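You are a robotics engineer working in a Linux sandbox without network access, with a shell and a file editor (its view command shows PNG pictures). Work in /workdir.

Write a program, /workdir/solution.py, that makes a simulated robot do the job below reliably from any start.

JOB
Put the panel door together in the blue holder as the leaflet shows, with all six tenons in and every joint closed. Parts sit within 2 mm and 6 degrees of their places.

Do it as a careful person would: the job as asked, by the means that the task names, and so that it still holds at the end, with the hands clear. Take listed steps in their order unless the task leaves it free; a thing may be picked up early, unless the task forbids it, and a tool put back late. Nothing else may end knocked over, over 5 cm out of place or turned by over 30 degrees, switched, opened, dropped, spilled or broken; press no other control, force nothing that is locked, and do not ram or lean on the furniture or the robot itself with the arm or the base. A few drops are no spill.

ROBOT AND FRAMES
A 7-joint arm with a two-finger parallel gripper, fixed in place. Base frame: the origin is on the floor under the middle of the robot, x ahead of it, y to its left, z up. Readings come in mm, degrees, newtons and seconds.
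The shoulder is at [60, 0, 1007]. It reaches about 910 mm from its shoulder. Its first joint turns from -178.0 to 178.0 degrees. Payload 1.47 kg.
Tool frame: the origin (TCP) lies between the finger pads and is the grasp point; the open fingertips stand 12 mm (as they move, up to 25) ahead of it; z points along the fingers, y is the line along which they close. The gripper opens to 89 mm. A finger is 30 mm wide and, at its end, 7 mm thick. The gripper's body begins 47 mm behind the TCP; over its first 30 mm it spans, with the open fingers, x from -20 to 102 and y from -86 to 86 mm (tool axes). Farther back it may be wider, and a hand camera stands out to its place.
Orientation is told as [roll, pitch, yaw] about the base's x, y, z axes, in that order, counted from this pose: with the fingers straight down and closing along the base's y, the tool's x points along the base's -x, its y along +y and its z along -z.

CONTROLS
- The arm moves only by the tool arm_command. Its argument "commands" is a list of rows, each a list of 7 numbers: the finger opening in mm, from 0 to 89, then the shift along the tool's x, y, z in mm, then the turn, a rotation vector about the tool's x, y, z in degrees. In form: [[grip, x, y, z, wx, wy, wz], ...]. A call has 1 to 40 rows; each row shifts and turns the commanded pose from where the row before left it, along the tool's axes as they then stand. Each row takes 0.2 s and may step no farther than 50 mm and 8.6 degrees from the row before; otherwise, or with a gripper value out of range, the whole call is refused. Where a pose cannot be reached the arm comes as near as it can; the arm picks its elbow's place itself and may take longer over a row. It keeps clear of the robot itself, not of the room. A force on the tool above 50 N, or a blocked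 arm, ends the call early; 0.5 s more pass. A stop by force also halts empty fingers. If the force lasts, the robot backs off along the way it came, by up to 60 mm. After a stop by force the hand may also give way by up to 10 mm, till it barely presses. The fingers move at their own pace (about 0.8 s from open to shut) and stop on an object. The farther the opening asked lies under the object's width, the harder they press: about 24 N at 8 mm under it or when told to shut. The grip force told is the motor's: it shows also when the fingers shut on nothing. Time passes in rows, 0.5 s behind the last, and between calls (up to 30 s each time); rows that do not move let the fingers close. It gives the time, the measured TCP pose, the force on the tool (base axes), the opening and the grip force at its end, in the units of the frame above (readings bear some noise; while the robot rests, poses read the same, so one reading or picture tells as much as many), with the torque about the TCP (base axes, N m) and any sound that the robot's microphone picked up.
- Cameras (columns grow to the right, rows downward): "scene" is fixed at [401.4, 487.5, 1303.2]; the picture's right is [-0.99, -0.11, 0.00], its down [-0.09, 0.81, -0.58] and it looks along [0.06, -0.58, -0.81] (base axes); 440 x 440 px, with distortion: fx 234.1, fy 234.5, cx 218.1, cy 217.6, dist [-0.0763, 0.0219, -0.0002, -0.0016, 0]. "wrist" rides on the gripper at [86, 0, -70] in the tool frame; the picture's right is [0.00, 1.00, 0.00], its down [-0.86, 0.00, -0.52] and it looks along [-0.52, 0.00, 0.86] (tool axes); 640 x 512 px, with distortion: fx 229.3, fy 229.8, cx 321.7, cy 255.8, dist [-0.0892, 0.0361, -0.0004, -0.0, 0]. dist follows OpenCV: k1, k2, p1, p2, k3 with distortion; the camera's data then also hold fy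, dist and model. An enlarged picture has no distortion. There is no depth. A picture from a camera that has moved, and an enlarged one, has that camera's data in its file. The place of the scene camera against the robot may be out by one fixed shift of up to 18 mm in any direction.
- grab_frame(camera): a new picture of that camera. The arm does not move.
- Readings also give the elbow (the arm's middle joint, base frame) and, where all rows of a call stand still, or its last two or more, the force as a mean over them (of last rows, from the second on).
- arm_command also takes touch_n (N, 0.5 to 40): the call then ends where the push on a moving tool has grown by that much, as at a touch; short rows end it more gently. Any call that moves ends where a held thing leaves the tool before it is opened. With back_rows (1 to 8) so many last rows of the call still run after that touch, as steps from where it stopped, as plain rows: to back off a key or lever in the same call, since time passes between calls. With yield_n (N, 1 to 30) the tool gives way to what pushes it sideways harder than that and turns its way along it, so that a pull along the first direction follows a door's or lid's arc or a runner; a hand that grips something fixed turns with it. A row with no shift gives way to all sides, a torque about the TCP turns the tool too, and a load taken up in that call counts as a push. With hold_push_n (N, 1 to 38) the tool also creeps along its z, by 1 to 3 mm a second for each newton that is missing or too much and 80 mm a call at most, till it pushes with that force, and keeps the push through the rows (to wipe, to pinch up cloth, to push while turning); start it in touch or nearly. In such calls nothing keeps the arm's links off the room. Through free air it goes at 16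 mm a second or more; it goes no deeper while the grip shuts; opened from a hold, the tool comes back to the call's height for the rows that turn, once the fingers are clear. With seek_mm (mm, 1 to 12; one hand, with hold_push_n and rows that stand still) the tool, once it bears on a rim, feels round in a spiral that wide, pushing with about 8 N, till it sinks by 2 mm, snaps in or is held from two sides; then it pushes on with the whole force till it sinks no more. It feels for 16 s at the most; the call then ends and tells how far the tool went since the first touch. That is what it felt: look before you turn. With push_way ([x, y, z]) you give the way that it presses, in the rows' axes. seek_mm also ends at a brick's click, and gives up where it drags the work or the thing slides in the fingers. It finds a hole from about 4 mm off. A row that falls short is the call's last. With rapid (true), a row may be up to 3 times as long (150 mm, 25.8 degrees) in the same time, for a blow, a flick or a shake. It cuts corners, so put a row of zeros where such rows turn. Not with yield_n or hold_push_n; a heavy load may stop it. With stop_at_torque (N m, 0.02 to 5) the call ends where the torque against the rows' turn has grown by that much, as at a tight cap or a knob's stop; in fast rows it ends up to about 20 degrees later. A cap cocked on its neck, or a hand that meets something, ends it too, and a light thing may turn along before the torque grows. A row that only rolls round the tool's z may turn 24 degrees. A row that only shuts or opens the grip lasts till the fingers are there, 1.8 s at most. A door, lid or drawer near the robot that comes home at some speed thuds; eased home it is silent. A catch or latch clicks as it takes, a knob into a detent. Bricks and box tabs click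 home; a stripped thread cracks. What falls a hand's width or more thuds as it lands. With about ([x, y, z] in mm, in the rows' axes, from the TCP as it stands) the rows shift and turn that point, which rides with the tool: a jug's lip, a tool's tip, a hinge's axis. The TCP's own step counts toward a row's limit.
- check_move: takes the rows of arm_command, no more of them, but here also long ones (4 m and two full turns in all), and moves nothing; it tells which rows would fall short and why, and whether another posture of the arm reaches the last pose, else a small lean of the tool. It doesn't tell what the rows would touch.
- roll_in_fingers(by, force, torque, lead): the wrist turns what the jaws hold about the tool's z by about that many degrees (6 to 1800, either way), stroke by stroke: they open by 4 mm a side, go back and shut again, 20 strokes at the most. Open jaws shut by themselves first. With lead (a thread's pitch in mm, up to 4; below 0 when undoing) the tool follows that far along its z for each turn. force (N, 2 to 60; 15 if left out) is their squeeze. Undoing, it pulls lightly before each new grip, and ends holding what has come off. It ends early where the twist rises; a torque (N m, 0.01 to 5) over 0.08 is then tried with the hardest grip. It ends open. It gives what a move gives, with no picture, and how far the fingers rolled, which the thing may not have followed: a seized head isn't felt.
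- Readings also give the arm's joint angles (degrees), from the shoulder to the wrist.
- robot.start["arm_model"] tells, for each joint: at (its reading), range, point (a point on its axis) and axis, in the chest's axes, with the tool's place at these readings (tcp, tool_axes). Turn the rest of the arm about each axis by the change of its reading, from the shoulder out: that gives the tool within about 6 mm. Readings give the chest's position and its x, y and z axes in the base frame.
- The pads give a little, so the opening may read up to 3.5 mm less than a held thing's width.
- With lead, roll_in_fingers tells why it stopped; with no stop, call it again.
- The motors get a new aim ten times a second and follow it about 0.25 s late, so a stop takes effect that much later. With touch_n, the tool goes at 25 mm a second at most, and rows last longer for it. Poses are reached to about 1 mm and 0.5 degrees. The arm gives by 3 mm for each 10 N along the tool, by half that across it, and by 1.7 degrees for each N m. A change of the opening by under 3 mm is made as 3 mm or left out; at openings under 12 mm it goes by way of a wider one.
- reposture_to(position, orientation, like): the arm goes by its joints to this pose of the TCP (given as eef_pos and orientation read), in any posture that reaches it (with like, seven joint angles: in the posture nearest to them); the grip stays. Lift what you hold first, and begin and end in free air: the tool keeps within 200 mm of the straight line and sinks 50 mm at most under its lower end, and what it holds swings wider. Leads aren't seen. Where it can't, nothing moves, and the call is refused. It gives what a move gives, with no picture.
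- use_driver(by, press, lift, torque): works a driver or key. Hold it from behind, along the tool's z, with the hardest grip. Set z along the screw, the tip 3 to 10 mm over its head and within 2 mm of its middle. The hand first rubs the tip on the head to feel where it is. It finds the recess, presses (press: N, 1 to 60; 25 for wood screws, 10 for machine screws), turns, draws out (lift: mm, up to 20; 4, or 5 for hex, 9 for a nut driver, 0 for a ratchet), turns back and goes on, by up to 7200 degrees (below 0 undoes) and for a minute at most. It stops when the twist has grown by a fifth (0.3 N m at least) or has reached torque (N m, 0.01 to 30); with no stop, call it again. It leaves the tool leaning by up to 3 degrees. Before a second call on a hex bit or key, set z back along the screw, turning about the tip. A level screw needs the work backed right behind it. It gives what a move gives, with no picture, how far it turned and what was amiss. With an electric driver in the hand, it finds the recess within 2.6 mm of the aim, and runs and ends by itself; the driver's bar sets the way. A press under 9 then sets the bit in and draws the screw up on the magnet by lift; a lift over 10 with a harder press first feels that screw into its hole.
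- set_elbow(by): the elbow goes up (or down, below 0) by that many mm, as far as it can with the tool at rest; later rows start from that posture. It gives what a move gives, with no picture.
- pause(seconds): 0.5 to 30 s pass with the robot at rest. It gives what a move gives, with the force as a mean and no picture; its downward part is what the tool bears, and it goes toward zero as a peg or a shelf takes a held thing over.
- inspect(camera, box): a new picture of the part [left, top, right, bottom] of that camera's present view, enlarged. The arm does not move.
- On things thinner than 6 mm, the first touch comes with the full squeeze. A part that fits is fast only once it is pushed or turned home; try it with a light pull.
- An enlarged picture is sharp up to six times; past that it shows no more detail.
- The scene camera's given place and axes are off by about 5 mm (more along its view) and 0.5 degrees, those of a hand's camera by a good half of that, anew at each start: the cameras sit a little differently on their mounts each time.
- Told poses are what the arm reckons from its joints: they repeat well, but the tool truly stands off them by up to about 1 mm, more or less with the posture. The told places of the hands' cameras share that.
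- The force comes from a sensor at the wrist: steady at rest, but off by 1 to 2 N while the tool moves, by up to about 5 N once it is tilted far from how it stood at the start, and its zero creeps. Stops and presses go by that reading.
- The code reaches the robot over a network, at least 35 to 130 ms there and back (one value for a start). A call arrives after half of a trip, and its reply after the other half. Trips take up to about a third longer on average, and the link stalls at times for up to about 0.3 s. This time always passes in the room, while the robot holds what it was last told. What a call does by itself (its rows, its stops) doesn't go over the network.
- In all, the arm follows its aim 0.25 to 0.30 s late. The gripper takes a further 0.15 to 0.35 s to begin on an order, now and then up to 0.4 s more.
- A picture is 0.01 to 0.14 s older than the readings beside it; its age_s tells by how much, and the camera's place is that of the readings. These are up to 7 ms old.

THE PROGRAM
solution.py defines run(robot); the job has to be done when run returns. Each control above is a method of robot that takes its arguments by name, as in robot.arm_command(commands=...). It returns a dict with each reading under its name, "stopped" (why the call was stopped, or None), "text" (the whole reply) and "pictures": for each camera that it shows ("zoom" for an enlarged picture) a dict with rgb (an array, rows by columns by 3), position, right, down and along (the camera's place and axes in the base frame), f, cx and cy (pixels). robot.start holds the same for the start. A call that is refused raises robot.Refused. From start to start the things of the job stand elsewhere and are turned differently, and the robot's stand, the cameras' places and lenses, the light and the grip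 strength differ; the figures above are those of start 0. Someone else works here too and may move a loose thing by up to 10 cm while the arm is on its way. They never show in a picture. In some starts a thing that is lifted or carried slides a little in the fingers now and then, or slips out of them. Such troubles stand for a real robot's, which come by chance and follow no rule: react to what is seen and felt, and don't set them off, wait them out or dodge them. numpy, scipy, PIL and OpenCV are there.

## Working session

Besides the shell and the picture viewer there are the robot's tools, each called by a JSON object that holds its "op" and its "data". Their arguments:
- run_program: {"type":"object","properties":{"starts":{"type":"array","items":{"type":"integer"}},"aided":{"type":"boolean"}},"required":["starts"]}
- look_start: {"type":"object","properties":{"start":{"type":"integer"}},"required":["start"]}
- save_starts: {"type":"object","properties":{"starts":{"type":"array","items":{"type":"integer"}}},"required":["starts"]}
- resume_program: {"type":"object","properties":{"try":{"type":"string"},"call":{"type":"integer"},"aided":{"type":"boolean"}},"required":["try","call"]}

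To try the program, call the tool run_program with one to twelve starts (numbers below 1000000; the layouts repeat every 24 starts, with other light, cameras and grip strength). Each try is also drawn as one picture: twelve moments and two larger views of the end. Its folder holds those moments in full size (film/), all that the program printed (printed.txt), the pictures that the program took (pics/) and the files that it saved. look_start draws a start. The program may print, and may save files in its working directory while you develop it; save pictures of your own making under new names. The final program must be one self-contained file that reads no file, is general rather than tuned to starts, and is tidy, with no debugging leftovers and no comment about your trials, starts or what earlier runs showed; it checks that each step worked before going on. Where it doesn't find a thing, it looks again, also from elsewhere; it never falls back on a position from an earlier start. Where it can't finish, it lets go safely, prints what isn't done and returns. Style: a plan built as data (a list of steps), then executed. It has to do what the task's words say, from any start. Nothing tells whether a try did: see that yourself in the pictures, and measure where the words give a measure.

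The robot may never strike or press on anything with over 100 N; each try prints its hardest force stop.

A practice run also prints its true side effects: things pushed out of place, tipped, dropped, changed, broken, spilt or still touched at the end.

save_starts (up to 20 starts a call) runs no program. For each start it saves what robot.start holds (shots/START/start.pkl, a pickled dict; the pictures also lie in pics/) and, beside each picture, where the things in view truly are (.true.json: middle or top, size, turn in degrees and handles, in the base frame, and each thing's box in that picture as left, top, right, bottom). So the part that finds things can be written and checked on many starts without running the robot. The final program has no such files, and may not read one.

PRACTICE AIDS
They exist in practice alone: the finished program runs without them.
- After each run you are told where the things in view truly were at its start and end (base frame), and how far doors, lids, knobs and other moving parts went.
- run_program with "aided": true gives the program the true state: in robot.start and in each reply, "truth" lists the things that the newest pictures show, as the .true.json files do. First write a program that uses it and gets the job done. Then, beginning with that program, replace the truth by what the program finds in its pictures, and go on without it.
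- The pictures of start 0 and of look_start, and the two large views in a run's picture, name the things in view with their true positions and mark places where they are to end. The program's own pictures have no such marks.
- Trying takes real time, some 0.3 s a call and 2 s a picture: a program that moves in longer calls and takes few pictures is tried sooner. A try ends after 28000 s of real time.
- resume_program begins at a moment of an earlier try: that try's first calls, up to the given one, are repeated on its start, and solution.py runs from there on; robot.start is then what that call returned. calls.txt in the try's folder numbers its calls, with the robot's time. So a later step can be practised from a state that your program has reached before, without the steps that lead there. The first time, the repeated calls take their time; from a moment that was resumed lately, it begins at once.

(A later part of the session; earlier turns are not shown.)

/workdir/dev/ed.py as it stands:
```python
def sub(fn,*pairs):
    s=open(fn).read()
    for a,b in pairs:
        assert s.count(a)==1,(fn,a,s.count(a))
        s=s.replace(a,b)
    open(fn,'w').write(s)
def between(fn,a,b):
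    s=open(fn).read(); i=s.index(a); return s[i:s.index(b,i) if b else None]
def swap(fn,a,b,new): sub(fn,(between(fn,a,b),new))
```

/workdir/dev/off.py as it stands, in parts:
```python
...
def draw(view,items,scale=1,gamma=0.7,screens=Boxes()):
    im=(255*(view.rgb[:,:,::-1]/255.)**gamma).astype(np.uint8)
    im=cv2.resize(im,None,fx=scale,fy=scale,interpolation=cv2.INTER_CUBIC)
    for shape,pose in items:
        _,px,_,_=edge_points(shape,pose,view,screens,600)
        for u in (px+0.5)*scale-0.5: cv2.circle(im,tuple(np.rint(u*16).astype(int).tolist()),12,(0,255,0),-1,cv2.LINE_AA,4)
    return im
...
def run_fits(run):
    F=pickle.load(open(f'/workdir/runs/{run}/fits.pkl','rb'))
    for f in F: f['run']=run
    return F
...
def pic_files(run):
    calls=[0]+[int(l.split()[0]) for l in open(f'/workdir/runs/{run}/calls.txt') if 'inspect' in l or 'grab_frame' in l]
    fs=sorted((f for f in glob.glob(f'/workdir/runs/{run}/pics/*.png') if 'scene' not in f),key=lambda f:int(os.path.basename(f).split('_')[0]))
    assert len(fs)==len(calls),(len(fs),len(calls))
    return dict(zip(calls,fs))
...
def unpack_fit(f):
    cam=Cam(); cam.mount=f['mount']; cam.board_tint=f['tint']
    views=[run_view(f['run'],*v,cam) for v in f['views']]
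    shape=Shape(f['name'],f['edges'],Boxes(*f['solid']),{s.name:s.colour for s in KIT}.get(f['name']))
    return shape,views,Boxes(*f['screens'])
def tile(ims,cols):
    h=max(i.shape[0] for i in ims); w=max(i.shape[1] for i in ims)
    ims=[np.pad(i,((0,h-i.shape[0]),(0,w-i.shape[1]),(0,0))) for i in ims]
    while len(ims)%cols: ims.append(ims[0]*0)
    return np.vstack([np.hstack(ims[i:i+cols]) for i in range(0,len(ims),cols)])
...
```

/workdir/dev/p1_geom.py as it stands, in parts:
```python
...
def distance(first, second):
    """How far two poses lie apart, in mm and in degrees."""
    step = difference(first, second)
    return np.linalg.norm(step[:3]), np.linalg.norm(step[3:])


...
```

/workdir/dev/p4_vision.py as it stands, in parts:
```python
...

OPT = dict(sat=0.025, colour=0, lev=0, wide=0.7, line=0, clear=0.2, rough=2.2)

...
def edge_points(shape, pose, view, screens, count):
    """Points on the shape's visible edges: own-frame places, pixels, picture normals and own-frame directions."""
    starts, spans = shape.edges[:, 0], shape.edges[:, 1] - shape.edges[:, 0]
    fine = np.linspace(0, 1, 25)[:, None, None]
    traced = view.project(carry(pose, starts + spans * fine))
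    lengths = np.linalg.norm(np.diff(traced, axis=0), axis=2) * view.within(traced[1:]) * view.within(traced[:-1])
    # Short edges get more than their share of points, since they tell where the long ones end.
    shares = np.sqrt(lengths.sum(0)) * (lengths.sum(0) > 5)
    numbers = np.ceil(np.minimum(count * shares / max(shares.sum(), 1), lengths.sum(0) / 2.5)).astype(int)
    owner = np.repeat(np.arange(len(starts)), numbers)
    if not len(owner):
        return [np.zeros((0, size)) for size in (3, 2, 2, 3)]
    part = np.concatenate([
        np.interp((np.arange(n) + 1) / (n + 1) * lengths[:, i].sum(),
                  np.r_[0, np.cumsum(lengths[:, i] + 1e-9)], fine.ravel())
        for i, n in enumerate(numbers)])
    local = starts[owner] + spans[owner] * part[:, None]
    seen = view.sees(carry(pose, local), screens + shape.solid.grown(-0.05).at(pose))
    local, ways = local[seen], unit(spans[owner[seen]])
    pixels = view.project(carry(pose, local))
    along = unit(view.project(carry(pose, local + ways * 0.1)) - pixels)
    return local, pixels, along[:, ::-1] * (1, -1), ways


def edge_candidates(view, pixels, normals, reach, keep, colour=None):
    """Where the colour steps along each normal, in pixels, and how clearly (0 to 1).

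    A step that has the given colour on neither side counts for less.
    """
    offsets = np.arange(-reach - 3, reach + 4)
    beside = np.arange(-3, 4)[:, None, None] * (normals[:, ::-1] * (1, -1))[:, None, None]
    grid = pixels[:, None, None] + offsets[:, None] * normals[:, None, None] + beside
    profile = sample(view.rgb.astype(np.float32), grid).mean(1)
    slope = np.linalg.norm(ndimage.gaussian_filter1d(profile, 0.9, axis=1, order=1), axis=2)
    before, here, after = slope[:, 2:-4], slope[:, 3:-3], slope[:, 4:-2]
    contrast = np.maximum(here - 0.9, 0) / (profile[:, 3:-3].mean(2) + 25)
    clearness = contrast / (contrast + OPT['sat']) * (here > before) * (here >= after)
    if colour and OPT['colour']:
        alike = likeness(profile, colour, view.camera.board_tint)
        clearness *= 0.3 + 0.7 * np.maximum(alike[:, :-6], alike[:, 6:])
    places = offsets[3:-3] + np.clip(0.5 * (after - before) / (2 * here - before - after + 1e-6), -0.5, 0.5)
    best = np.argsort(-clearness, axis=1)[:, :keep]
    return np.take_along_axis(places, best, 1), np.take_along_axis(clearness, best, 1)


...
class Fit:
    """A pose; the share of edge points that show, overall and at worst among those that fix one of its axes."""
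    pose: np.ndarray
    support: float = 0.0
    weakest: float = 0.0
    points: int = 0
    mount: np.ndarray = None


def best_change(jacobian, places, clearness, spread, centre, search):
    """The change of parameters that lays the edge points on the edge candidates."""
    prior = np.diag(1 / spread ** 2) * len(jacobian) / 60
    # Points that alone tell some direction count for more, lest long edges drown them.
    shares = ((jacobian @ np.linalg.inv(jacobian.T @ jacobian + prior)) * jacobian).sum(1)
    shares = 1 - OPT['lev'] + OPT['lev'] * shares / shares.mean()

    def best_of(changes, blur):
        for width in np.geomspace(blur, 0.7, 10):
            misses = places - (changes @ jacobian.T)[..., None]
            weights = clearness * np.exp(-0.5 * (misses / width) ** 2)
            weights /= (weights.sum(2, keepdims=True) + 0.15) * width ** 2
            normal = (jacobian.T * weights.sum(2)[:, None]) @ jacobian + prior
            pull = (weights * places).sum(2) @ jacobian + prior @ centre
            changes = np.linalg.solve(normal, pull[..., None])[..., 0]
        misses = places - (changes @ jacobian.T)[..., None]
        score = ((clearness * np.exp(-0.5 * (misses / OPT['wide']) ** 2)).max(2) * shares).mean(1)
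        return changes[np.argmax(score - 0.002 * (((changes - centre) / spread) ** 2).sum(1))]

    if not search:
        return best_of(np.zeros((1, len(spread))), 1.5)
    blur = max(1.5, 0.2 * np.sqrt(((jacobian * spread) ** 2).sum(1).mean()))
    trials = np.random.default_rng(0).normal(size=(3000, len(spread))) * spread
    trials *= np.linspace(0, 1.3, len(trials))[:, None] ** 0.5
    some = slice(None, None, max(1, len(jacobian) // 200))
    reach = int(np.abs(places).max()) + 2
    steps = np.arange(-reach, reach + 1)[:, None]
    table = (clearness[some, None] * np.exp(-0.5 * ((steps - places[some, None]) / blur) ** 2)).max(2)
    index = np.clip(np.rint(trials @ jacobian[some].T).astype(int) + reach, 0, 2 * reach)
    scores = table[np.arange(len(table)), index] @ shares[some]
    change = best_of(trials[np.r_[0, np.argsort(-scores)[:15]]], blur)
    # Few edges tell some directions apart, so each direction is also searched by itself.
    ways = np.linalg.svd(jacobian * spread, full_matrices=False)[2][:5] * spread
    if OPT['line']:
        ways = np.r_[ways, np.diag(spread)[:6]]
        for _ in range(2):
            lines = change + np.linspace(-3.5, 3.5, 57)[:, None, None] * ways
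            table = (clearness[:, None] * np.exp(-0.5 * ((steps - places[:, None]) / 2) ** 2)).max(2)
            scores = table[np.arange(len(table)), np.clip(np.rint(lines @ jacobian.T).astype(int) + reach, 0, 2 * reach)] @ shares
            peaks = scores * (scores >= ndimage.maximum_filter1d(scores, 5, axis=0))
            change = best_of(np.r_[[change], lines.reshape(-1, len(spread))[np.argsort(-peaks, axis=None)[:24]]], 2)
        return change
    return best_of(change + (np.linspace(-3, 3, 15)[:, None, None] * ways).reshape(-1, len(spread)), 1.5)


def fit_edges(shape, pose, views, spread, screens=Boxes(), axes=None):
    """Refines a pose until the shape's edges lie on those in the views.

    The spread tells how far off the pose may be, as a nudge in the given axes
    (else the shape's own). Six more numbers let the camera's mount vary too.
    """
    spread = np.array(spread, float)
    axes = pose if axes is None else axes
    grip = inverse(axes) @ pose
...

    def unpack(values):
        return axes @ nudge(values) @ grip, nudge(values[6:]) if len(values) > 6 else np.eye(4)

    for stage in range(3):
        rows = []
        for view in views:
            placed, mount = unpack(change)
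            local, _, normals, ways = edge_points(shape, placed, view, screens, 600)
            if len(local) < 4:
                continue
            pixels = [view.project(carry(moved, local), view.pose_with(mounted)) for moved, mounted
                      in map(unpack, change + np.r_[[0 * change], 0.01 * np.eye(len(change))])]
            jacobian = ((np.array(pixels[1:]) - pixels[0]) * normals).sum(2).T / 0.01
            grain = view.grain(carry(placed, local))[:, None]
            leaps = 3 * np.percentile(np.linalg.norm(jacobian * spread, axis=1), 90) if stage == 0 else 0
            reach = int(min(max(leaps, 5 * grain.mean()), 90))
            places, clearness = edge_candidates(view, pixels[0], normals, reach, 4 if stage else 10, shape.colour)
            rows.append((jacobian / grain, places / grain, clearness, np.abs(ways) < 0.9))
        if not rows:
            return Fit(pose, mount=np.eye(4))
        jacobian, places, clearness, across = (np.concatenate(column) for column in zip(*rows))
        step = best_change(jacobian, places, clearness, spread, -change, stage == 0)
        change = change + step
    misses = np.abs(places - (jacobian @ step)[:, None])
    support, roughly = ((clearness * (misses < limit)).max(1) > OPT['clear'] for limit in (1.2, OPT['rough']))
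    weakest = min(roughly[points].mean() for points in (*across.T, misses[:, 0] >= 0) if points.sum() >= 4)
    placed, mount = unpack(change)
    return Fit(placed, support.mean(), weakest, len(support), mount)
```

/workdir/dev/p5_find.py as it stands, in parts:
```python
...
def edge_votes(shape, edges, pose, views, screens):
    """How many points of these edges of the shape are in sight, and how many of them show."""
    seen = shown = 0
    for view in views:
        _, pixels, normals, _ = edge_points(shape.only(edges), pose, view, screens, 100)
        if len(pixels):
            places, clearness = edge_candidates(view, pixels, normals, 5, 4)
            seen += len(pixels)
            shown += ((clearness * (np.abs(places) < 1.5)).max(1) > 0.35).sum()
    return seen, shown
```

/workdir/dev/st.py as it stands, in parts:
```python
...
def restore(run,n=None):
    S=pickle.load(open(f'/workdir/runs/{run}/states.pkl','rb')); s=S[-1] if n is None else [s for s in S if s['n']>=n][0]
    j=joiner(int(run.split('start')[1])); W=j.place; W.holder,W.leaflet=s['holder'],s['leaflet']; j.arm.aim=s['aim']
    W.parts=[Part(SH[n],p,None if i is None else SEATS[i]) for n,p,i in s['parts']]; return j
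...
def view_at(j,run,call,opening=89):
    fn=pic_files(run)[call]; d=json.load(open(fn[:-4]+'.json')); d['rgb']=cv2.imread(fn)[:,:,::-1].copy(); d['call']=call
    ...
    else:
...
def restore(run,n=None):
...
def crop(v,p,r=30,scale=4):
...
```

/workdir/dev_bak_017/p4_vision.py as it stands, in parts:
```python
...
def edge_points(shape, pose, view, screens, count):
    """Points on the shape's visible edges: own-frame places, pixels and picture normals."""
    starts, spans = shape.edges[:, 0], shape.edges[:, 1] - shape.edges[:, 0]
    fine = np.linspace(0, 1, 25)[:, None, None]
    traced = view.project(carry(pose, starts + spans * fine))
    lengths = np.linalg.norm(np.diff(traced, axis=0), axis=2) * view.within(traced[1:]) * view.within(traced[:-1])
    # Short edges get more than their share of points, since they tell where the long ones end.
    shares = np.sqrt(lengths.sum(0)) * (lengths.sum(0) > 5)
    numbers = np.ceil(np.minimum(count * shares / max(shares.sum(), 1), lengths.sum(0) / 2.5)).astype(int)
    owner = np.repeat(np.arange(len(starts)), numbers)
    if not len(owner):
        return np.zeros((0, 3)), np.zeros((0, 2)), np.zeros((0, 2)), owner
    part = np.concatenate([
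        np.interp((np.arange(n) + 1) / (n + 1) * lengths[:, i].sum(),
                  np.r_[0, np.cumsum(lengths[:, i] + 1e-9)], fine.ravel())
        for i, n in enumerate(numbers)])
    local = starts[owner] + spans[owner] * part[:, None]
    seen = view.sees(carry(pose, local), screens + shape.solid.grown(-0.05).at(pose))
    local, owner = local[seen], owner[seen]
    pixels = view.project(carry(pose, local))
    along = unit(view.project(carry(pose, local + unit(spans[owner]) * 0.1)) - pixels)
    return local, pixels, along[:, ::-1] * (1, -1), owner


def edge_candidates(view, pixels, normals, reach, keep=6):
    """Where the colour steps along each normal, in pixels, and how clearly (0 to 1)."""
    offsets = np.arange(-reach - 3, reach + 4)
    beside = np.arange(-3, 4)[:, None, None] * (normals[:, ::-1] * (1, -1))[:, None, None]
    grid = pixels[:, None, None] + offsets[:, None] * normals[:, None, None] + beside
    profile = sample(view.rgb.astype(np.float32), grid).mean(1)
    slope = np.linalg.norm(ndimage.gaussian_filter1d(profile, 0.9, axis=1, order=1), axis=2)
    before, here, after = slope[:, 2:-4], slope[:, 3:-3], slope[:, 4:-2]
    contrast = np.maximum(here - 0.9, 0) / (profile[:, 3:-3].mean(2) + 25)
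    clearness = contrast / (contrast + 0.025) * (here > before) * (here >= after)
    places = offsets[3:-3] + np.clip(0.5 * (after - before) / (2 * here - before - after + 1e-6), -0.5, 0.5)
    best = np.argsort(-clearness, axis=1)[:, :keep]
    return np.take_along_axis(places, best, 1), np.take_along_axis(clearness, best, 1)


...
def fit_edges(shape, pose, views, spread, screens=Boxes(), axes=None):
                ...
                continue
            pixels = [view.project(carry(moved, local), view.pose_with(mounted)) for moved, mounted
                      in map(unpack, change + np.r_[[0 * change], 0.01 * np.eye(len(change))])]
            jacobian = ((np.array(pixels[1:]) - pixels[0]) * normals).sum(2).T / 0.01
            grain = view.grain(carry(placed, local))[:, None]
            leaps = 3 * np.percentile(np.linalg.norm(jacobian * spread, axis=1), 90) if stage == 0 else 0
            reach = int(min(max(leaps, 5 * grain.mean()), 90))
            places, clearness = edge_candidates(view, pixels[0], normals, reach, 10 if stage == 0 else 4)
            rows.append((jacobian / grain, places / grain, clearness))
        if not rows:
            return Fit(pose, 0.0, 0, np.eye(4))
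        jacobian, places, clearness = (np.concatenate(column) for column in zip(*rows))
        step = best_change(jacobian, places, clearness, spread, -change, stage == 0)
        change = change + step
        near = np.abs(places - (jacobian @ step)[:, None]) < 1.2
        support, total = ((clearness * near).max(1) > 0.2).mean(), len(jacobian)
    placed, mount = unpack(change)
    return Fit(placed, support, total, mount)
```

```bash
cd /workdir/dev; export PYTHONPATH=.:$PYTHONPATH OMP_NUM_THREADS=1 OPENBLAS_NUM_THREADS=1; cat > /tmp/e.py <<'E'
from ed import *
swap('p4_vision.py','def best_change(','def fit_edges(','''def best_change(jacobian, places, clearness, spread, centre, search):
    """The change of parameters that lays the edge points on the edge candidates."""
    prior = np.diag(1 / spread ** 2) * len(jacobian) / 60
    # Points that alone tell some direction count for more, lest long edges drown them.
    shares = ((jacobian @ np.linalg.inv(jacobian.T @ jacobian + prior)) * jacobian).sum(1)
    shares = 0.3 / len(shares) + 0.7 * shares / shares.sum()

    def matches(changes, width):
        return clearness * np.exp(-0.5 * ((places - (changes @ jacobian.T)[..., None]) / width) ** 2)

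    def best_of(changes, blur):
        for width in np.geomspace(blur, 0.7, 10):
            weights = matches(changes, width)
            weights /= (weights.sum(2, keepdims=True) + 0.15) * width ** 2
            normal = (jacobian.T * weights.sum(2)[:, None]) @ jacobian + prior
            pull = (weights * places).sum(2) @ jacobian + prior @ centre
            changes = np.linalg.solve(normal, pull[..., None])[..., 0]
        doubts = 0.002 * (((changes - centre) / spread) ** 2).sum(1)
        return changes[np.argmax(matches(changes, 1.5).max(2) @ shares - doubts)]

    def rough_scores(changes, blur):
        reach = int(np.abs(places).max()) + 2
        steps = np.arange(-reach, reach + 1)[:, None]
        table = (clearness[:, None] * np.exp(-0.5 * ((steps - places[:, None]) / blur) ** 2)).max(2)
        index = np.clip(np.rint(changes @ jacobian.T).astype(int) + reach, 0, 2 * reach)
        return table[np.arange(len(table)), index] @ shares

    if not search:
        return best_of(np.zeros((1, len(spread))), 1.5)
    blur = max(1.5, 0.2 * np.sqrt(((jacobian * spread) ** 2).sum(1).mean()))
    trials = np.random.default_rng(0).normal(size=(2000, len(spread))) * spread
    trials *= np.linspace(0, 1.3, len(trials))[:, None] ** 0.5
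    change = best_of(trials[np.r_[0, np.argsort(-rough_scores(trials, blur))[:15]]], blur)
    # Few edges tell some directions apart, so each direction is also searched by itself.
    ways = np.r_[np.linalg.svd(jacobian * spread, full_matrices=False)[2][:5] * spread, np.diag(spread)[:6]]
    for _ in range(2):
        lines = change + np.linspace(-3.5, 3.5, 57)[:, None, None] * ways
        scores = rough_scores(lines, 2)
        peaks = np.argsort(-scores * (scores >= ndimage.maximum_filter1d(scores, 5, axis=0)), axis=None)[:24]
        change = best_of(np.r_[[change], lines.reshape(-1, len(spread))[peaks]], 2)
    return change


''')
sub('p4_vision.py',
("OPT = dict(sat=0.025, colour=0, lev=0, wide=0.7, line=0, clear=0.2, rough=2.2)","OPT = dict(clear=0.3, rough=2.2)"),
("(contrast + OPT['sat'])","(contrast + 0.025)"),("if colour and OPT['colour']:","if colour:"),
('''    support, roughly = ((clearness * (misses < limit)).max(1) > OPT['clear'] for limit in (1.2, OPT['rough']))
    weakest = min(roughly[points].mean() for points in (*across.T, misses[:, 0] >= 0) if points.sum() >= 4)
    placed, mount = unpack(change)
    return Fit(placed, support.mean(), weakest, len(support), mount)''',
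'''    support = ((clearness * (misses < 1.2)).max(1) > 0.2).mean()
    telling = jacobian[:, :3] ** 2 + 1e-5
    weakest = (((clearness * (misses < OPT['rough'])).max(1) > OPT['clear']) @ telling / telling.sum(0)).min()
    placed, mount = unpack(change)
    return Fit(placed, support, weakest, len(jacobian), mount)'''),
('clearness, np.abs(ways) < 0.9))','clearness))'),('clearness, across = (','clearness = ('),
('local, _, normals, ways = edge_points(shape, placed','local, _, normals = edge_points(shape, placed'),
('own-frame places, pixels, picture normals and own-frame directions.','own-frame places, pixels and picture normals.'),
('for size in (3, 2, 2, 3)]','for size in (3, 2, 2)]'),('along[:, ::-1] * (1, -1), ways','along[:, ::-1] * (1, -1)'),
('''    """A pose; the share of edge points that show, overall and at worst among those that fix one of its axes."""''',
'''    """A pose, and the share of its edge points that show: of all, and of those that fix its worst axis."""'''))
sub('p5_find.py',('_, pixels, normals, _ = edge_points','_, pixels, normals = edge_points'))
sub('off.py',('_,px,_,_=edge_points','_,px,_=edge_points'))
E
python /tmp/e.py; cat > b3.py <<'E'
from off import *
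from multiprocessing import Pool
cv2.setNumThreads(1)
def collect():
    C=[]
    for d in sorted(glob.glob('/workdir/runs/017_*')):
        run=os.path.basename(d); last=None; seen=Counter()
        for f in run_fits(run):
            kind=f['who']+' '+f['name']+(str(len(f['edges'])) if 'seat' in f['who'] else '')
            if f['who']=='refit': kind+=' wide' if len(f['views'])>3 else ''
            if f['who'] in('measure_seat','measure_grip','refit','release','look_for') and (kind,f['n'])!=last or (f['who']=='refit' and len(f['views'])>3 and f['n']<60):
                last=(kind,f['n']); seen[kind]+=1
                if f['support']>0.5 and seen[kind]<=(3 if 'wide' not in kind else 8): C.append((kind,f))
    return C
def job(a):
    (kind,f),opt=a; OPT.update(opt); shape,views,screens=unpack_fit(f)
    r=fit_edges(shape,f['pose'],views,f['spread'],screens,f['axes'])
    return kind,f['run'][-2:],f['n'],r.support,r.weakest,distance(r.pose,f['result'])[0],f['support']
opt=dict(OPT); opt.update(eval('dict(%s)'%sys.argv[1]))
with Pool(2) as p: R=p.map(job,[(c,opt) for c in collect()],4)
for kind in sorted({r[0] for r in R}):
    rs=sorted([r for r in R if r[0]==kind],key=lambda r:r[4])
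    print(kind,len(rs),'med %.2f/%.2f'%tuple(np.median([r[3:5] for r in rs],0)),'|',*['%s:%d %.2f/%.2f'%r[1:5]+('(d%.0f)'%r[5] if r[5]>1.5 else '') for r in rs[:5]])
E
timeout 570 python b3.py 'clear=0.3'
```

```text
look_for panel 13 med 0.89/0.76 | 48:373 0.62/0.03 48:512 0.70/0.20 53:24 0.78/0.65 67:24 0.84/0.71 70:24 0.83/0.72
look_for stile 3 med 0.94/1.00 | 71:80 0.63/0.68 49:86 1.00/1.00 67:80 0.94/1.00
look_for tenon 17 med 0.77/0.82 | 53:134 0.44/0.01 66:163 0.48/0.01 70:126 0.48/0.02 54:113 0.35/0.03(d2) 55:114 0.51/0.03
measure_grip end rail 18 med 0.87/0.96 | 48:283 0.43/0.24(d2) 68:202 0.91/0.88 67:292 0.88/0.88 67:333 0.87/0.90 70:241 0.89/0.93
measure_grip middle rail 10 med 0.88/0.93 | 48:224 0.71/0.68 66:320 0.83/0.71 70:281 0.82/0.89 67:227 0.89/0.92 53:357 0.84/0.93
measure_grip panel 14 med 0.92/0.75 | 48:306 0.78/0.00 48:310 0.76/0.03 68:289 0.62/0.04(d6) 70:338 0.88/0.28 67:359 0.88/0.72
measure_grip stile 12 med 0.96/0.99 | 53:80 0.83/0.75 53:70 0.87/0.86 71:795 0.96/0.95 55:71 0.96/0.98 53:59 0.94/0.99
measure_grip tenon 30 med 0.87/0.90 | 71:116 0.83/0.79 70:147 0.88/0.80 67:187 0.86/0.82 66:117 0.77/0.82 53:239 0.89/0.82
measure_seat assembly144 2 med 0.80/0.90 | 70:482 0.85/0.88 66:531 0.76/0.92
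measure_seat assembly32 29 med 0.89/1.00 | 71:99 0.61/0.51(d2) 71:163 0.64/0.61 48:111 0.87/0.81 53:176 0.83/0.88 48:88 0.89/0.91
measure_seat assembly44 5 med 0.80/0.97 | 66:435 0.76/0.84 66:487 0.70/0.87 71:704 0.80/0.97 70:440 0.91/0.99 71:607 0.86/1.00
measure_seat assembly72 28 med 0.91/0.92 | 48:213 0.85/0.80 67:216 0.83/0.84 53:346 0.85/0.86 68:171 0.92/0.86 54:255 0.92/0.88
measure_seat assembly76 16 med 0.74/0.83 | 68:235 0.68/0.46 53:422 0.61/0.51 71:577 0.73/0.64 71:481 0.73/0.71 70:292 0.72/0.74
measure_seat assembly84 12 med 0.83/0.87 | 70:46 0.82/0.75 67:46 0.78/0.76 66:83 0.80/0.80 53:46 0.87/0.80 48:44 0.85/0.81
refit end rail 22 med 0.92/0.98 | 55:336 0.56/0.01(d2) 53:273 0.87/0.84 49:193 0.97/0.88 66:294 0.88/0.90 48:198 0.90/0.92
refit middle rail 12 med 0.87/0.90 | 53:253 0.85/0.78 71:335 0.77/0.81 53:351 0.87/0.82 67:221 0.88/0.85 66:314 0.85/0.86
refit middle rail wide 68 med 0.89/0.90 | 55:24 0.74/0.14 55:24 0.74/0.15 55:360 0.80/0.17 68:587 0.76/0.76 66:24 0.90/0.76
refit panel 17 med 0.87/0.89 | 48:412 0.85/0.04 66:360 0.81/0.79 53:427 0.83/0.84 71:486 0.88/0.85 66:390 0.87/0.87
refit stile 15 med 0.94/1.00 | 70:53 0.92/0.90 53:53 0.92/0.94 71:53 0.94/0.95 68:53 0.94/0.98 54:61 0.97/1.00
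refit stile wide 43 med 0.96/0.97 | 55:24 0.67/0.00 55:24 0.66/0.00 71:24 0.88/0.44 71:24 0.87/0.47 66:24 0.98/0.90
refit tenon 30 med 0.90/0.89 | 70:134 0.79/0.79 54:125 0.84/0.83 67:87 0.92/0.84 66:134 0.90/0.86 53:154 0.75/0.86
release end rail 18 med 0.94/0.96 | 53:344 0.89/0.42 71:477 0.89/0.63 53:387 0.90/0.84 71:457 0.88/0.84 68:231 0.84/0.87
release middle rail 10 med 0.93/0.94 | 68:189 0.95/0.76 71:436 0.93/0.81 70:288 0.91/0.83 53:364 0.90/0.83 67:234 0.93/0.91
release panel 12 med 0.85/0.86 | 48:596 0.85/0.33(d6) 48:496 0.82/0.36 70:347 0.88/0.77 71:602 0.79/0.81 71:503 0.84/0.85
release stile 10 med 1.00/1.00 | 71:802 0.98/0.83(d2) 70:70 1.00/1.00 53:98 0.97/1.00 68:107 1.00/1.00 55:78 1.00/1.00
release tenon 30 med 0.95/0.94 | 53:226 0.85/0.80 54:161 0.91/0.84 68:169 0.90/0.86 48:173 0.92/0.86 70:188 0.90/0.86
```

```bash
cd /workdir/dev; export PYTHONPATH=.:$PYTHONPATH
python - <<'E'
from st import *
run='017_start55'; j=restore(run,166); F=pic_files(run)
calls=[c for c in F if 96<=c<=166]; print([(c,'w' if 'wrist' in F[c] else 'z') for c in calls])
ims=[]
for c in [c for c in calls if 'wrist' not in F[c]][:2]:
    im=cv2.imread(F[c]); ims.append((255*(im/255.)**0.7).astype(np.uint8))
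W=[crop(view_at(j,run,c),(484,400,779),40,4) for c in calls if 'wrist' in F[c]][:8]
ims.append(cv2.resize(tile(W,4),(1280,640)))
cv2.imwrite('/tmp/a.png',np.vstack([np.hstack(ims[:2]),ims[2]]))
E
```

```text
[(96, 'w'), (98, 'w'), (100, 'w'), (102, 'w'), (104, 'w'), (106, 'w'), (108, 'z'), (110, 'z'), (112, 'z'), (114, 'z'), (116, 'z'), (118, 'z'), (120, 'z'), (122, 'z'), (124, 'z'), (126, 'z'), (128, 'z'), (130, 'z'), (132, 'z'), (134, 'z'), (136, 'z'), (138, 'z'), (140, 'w'), (142, 'w'), (144, 'w'), (146, 'w'), (148, 'w'), (150, 'w'), (152, 'z'), (154, 'z'), (156, 'z'), (158, 'z'), (160, 'z'), (162, 'z'), (164, 'z'), (166, 'z')]
```

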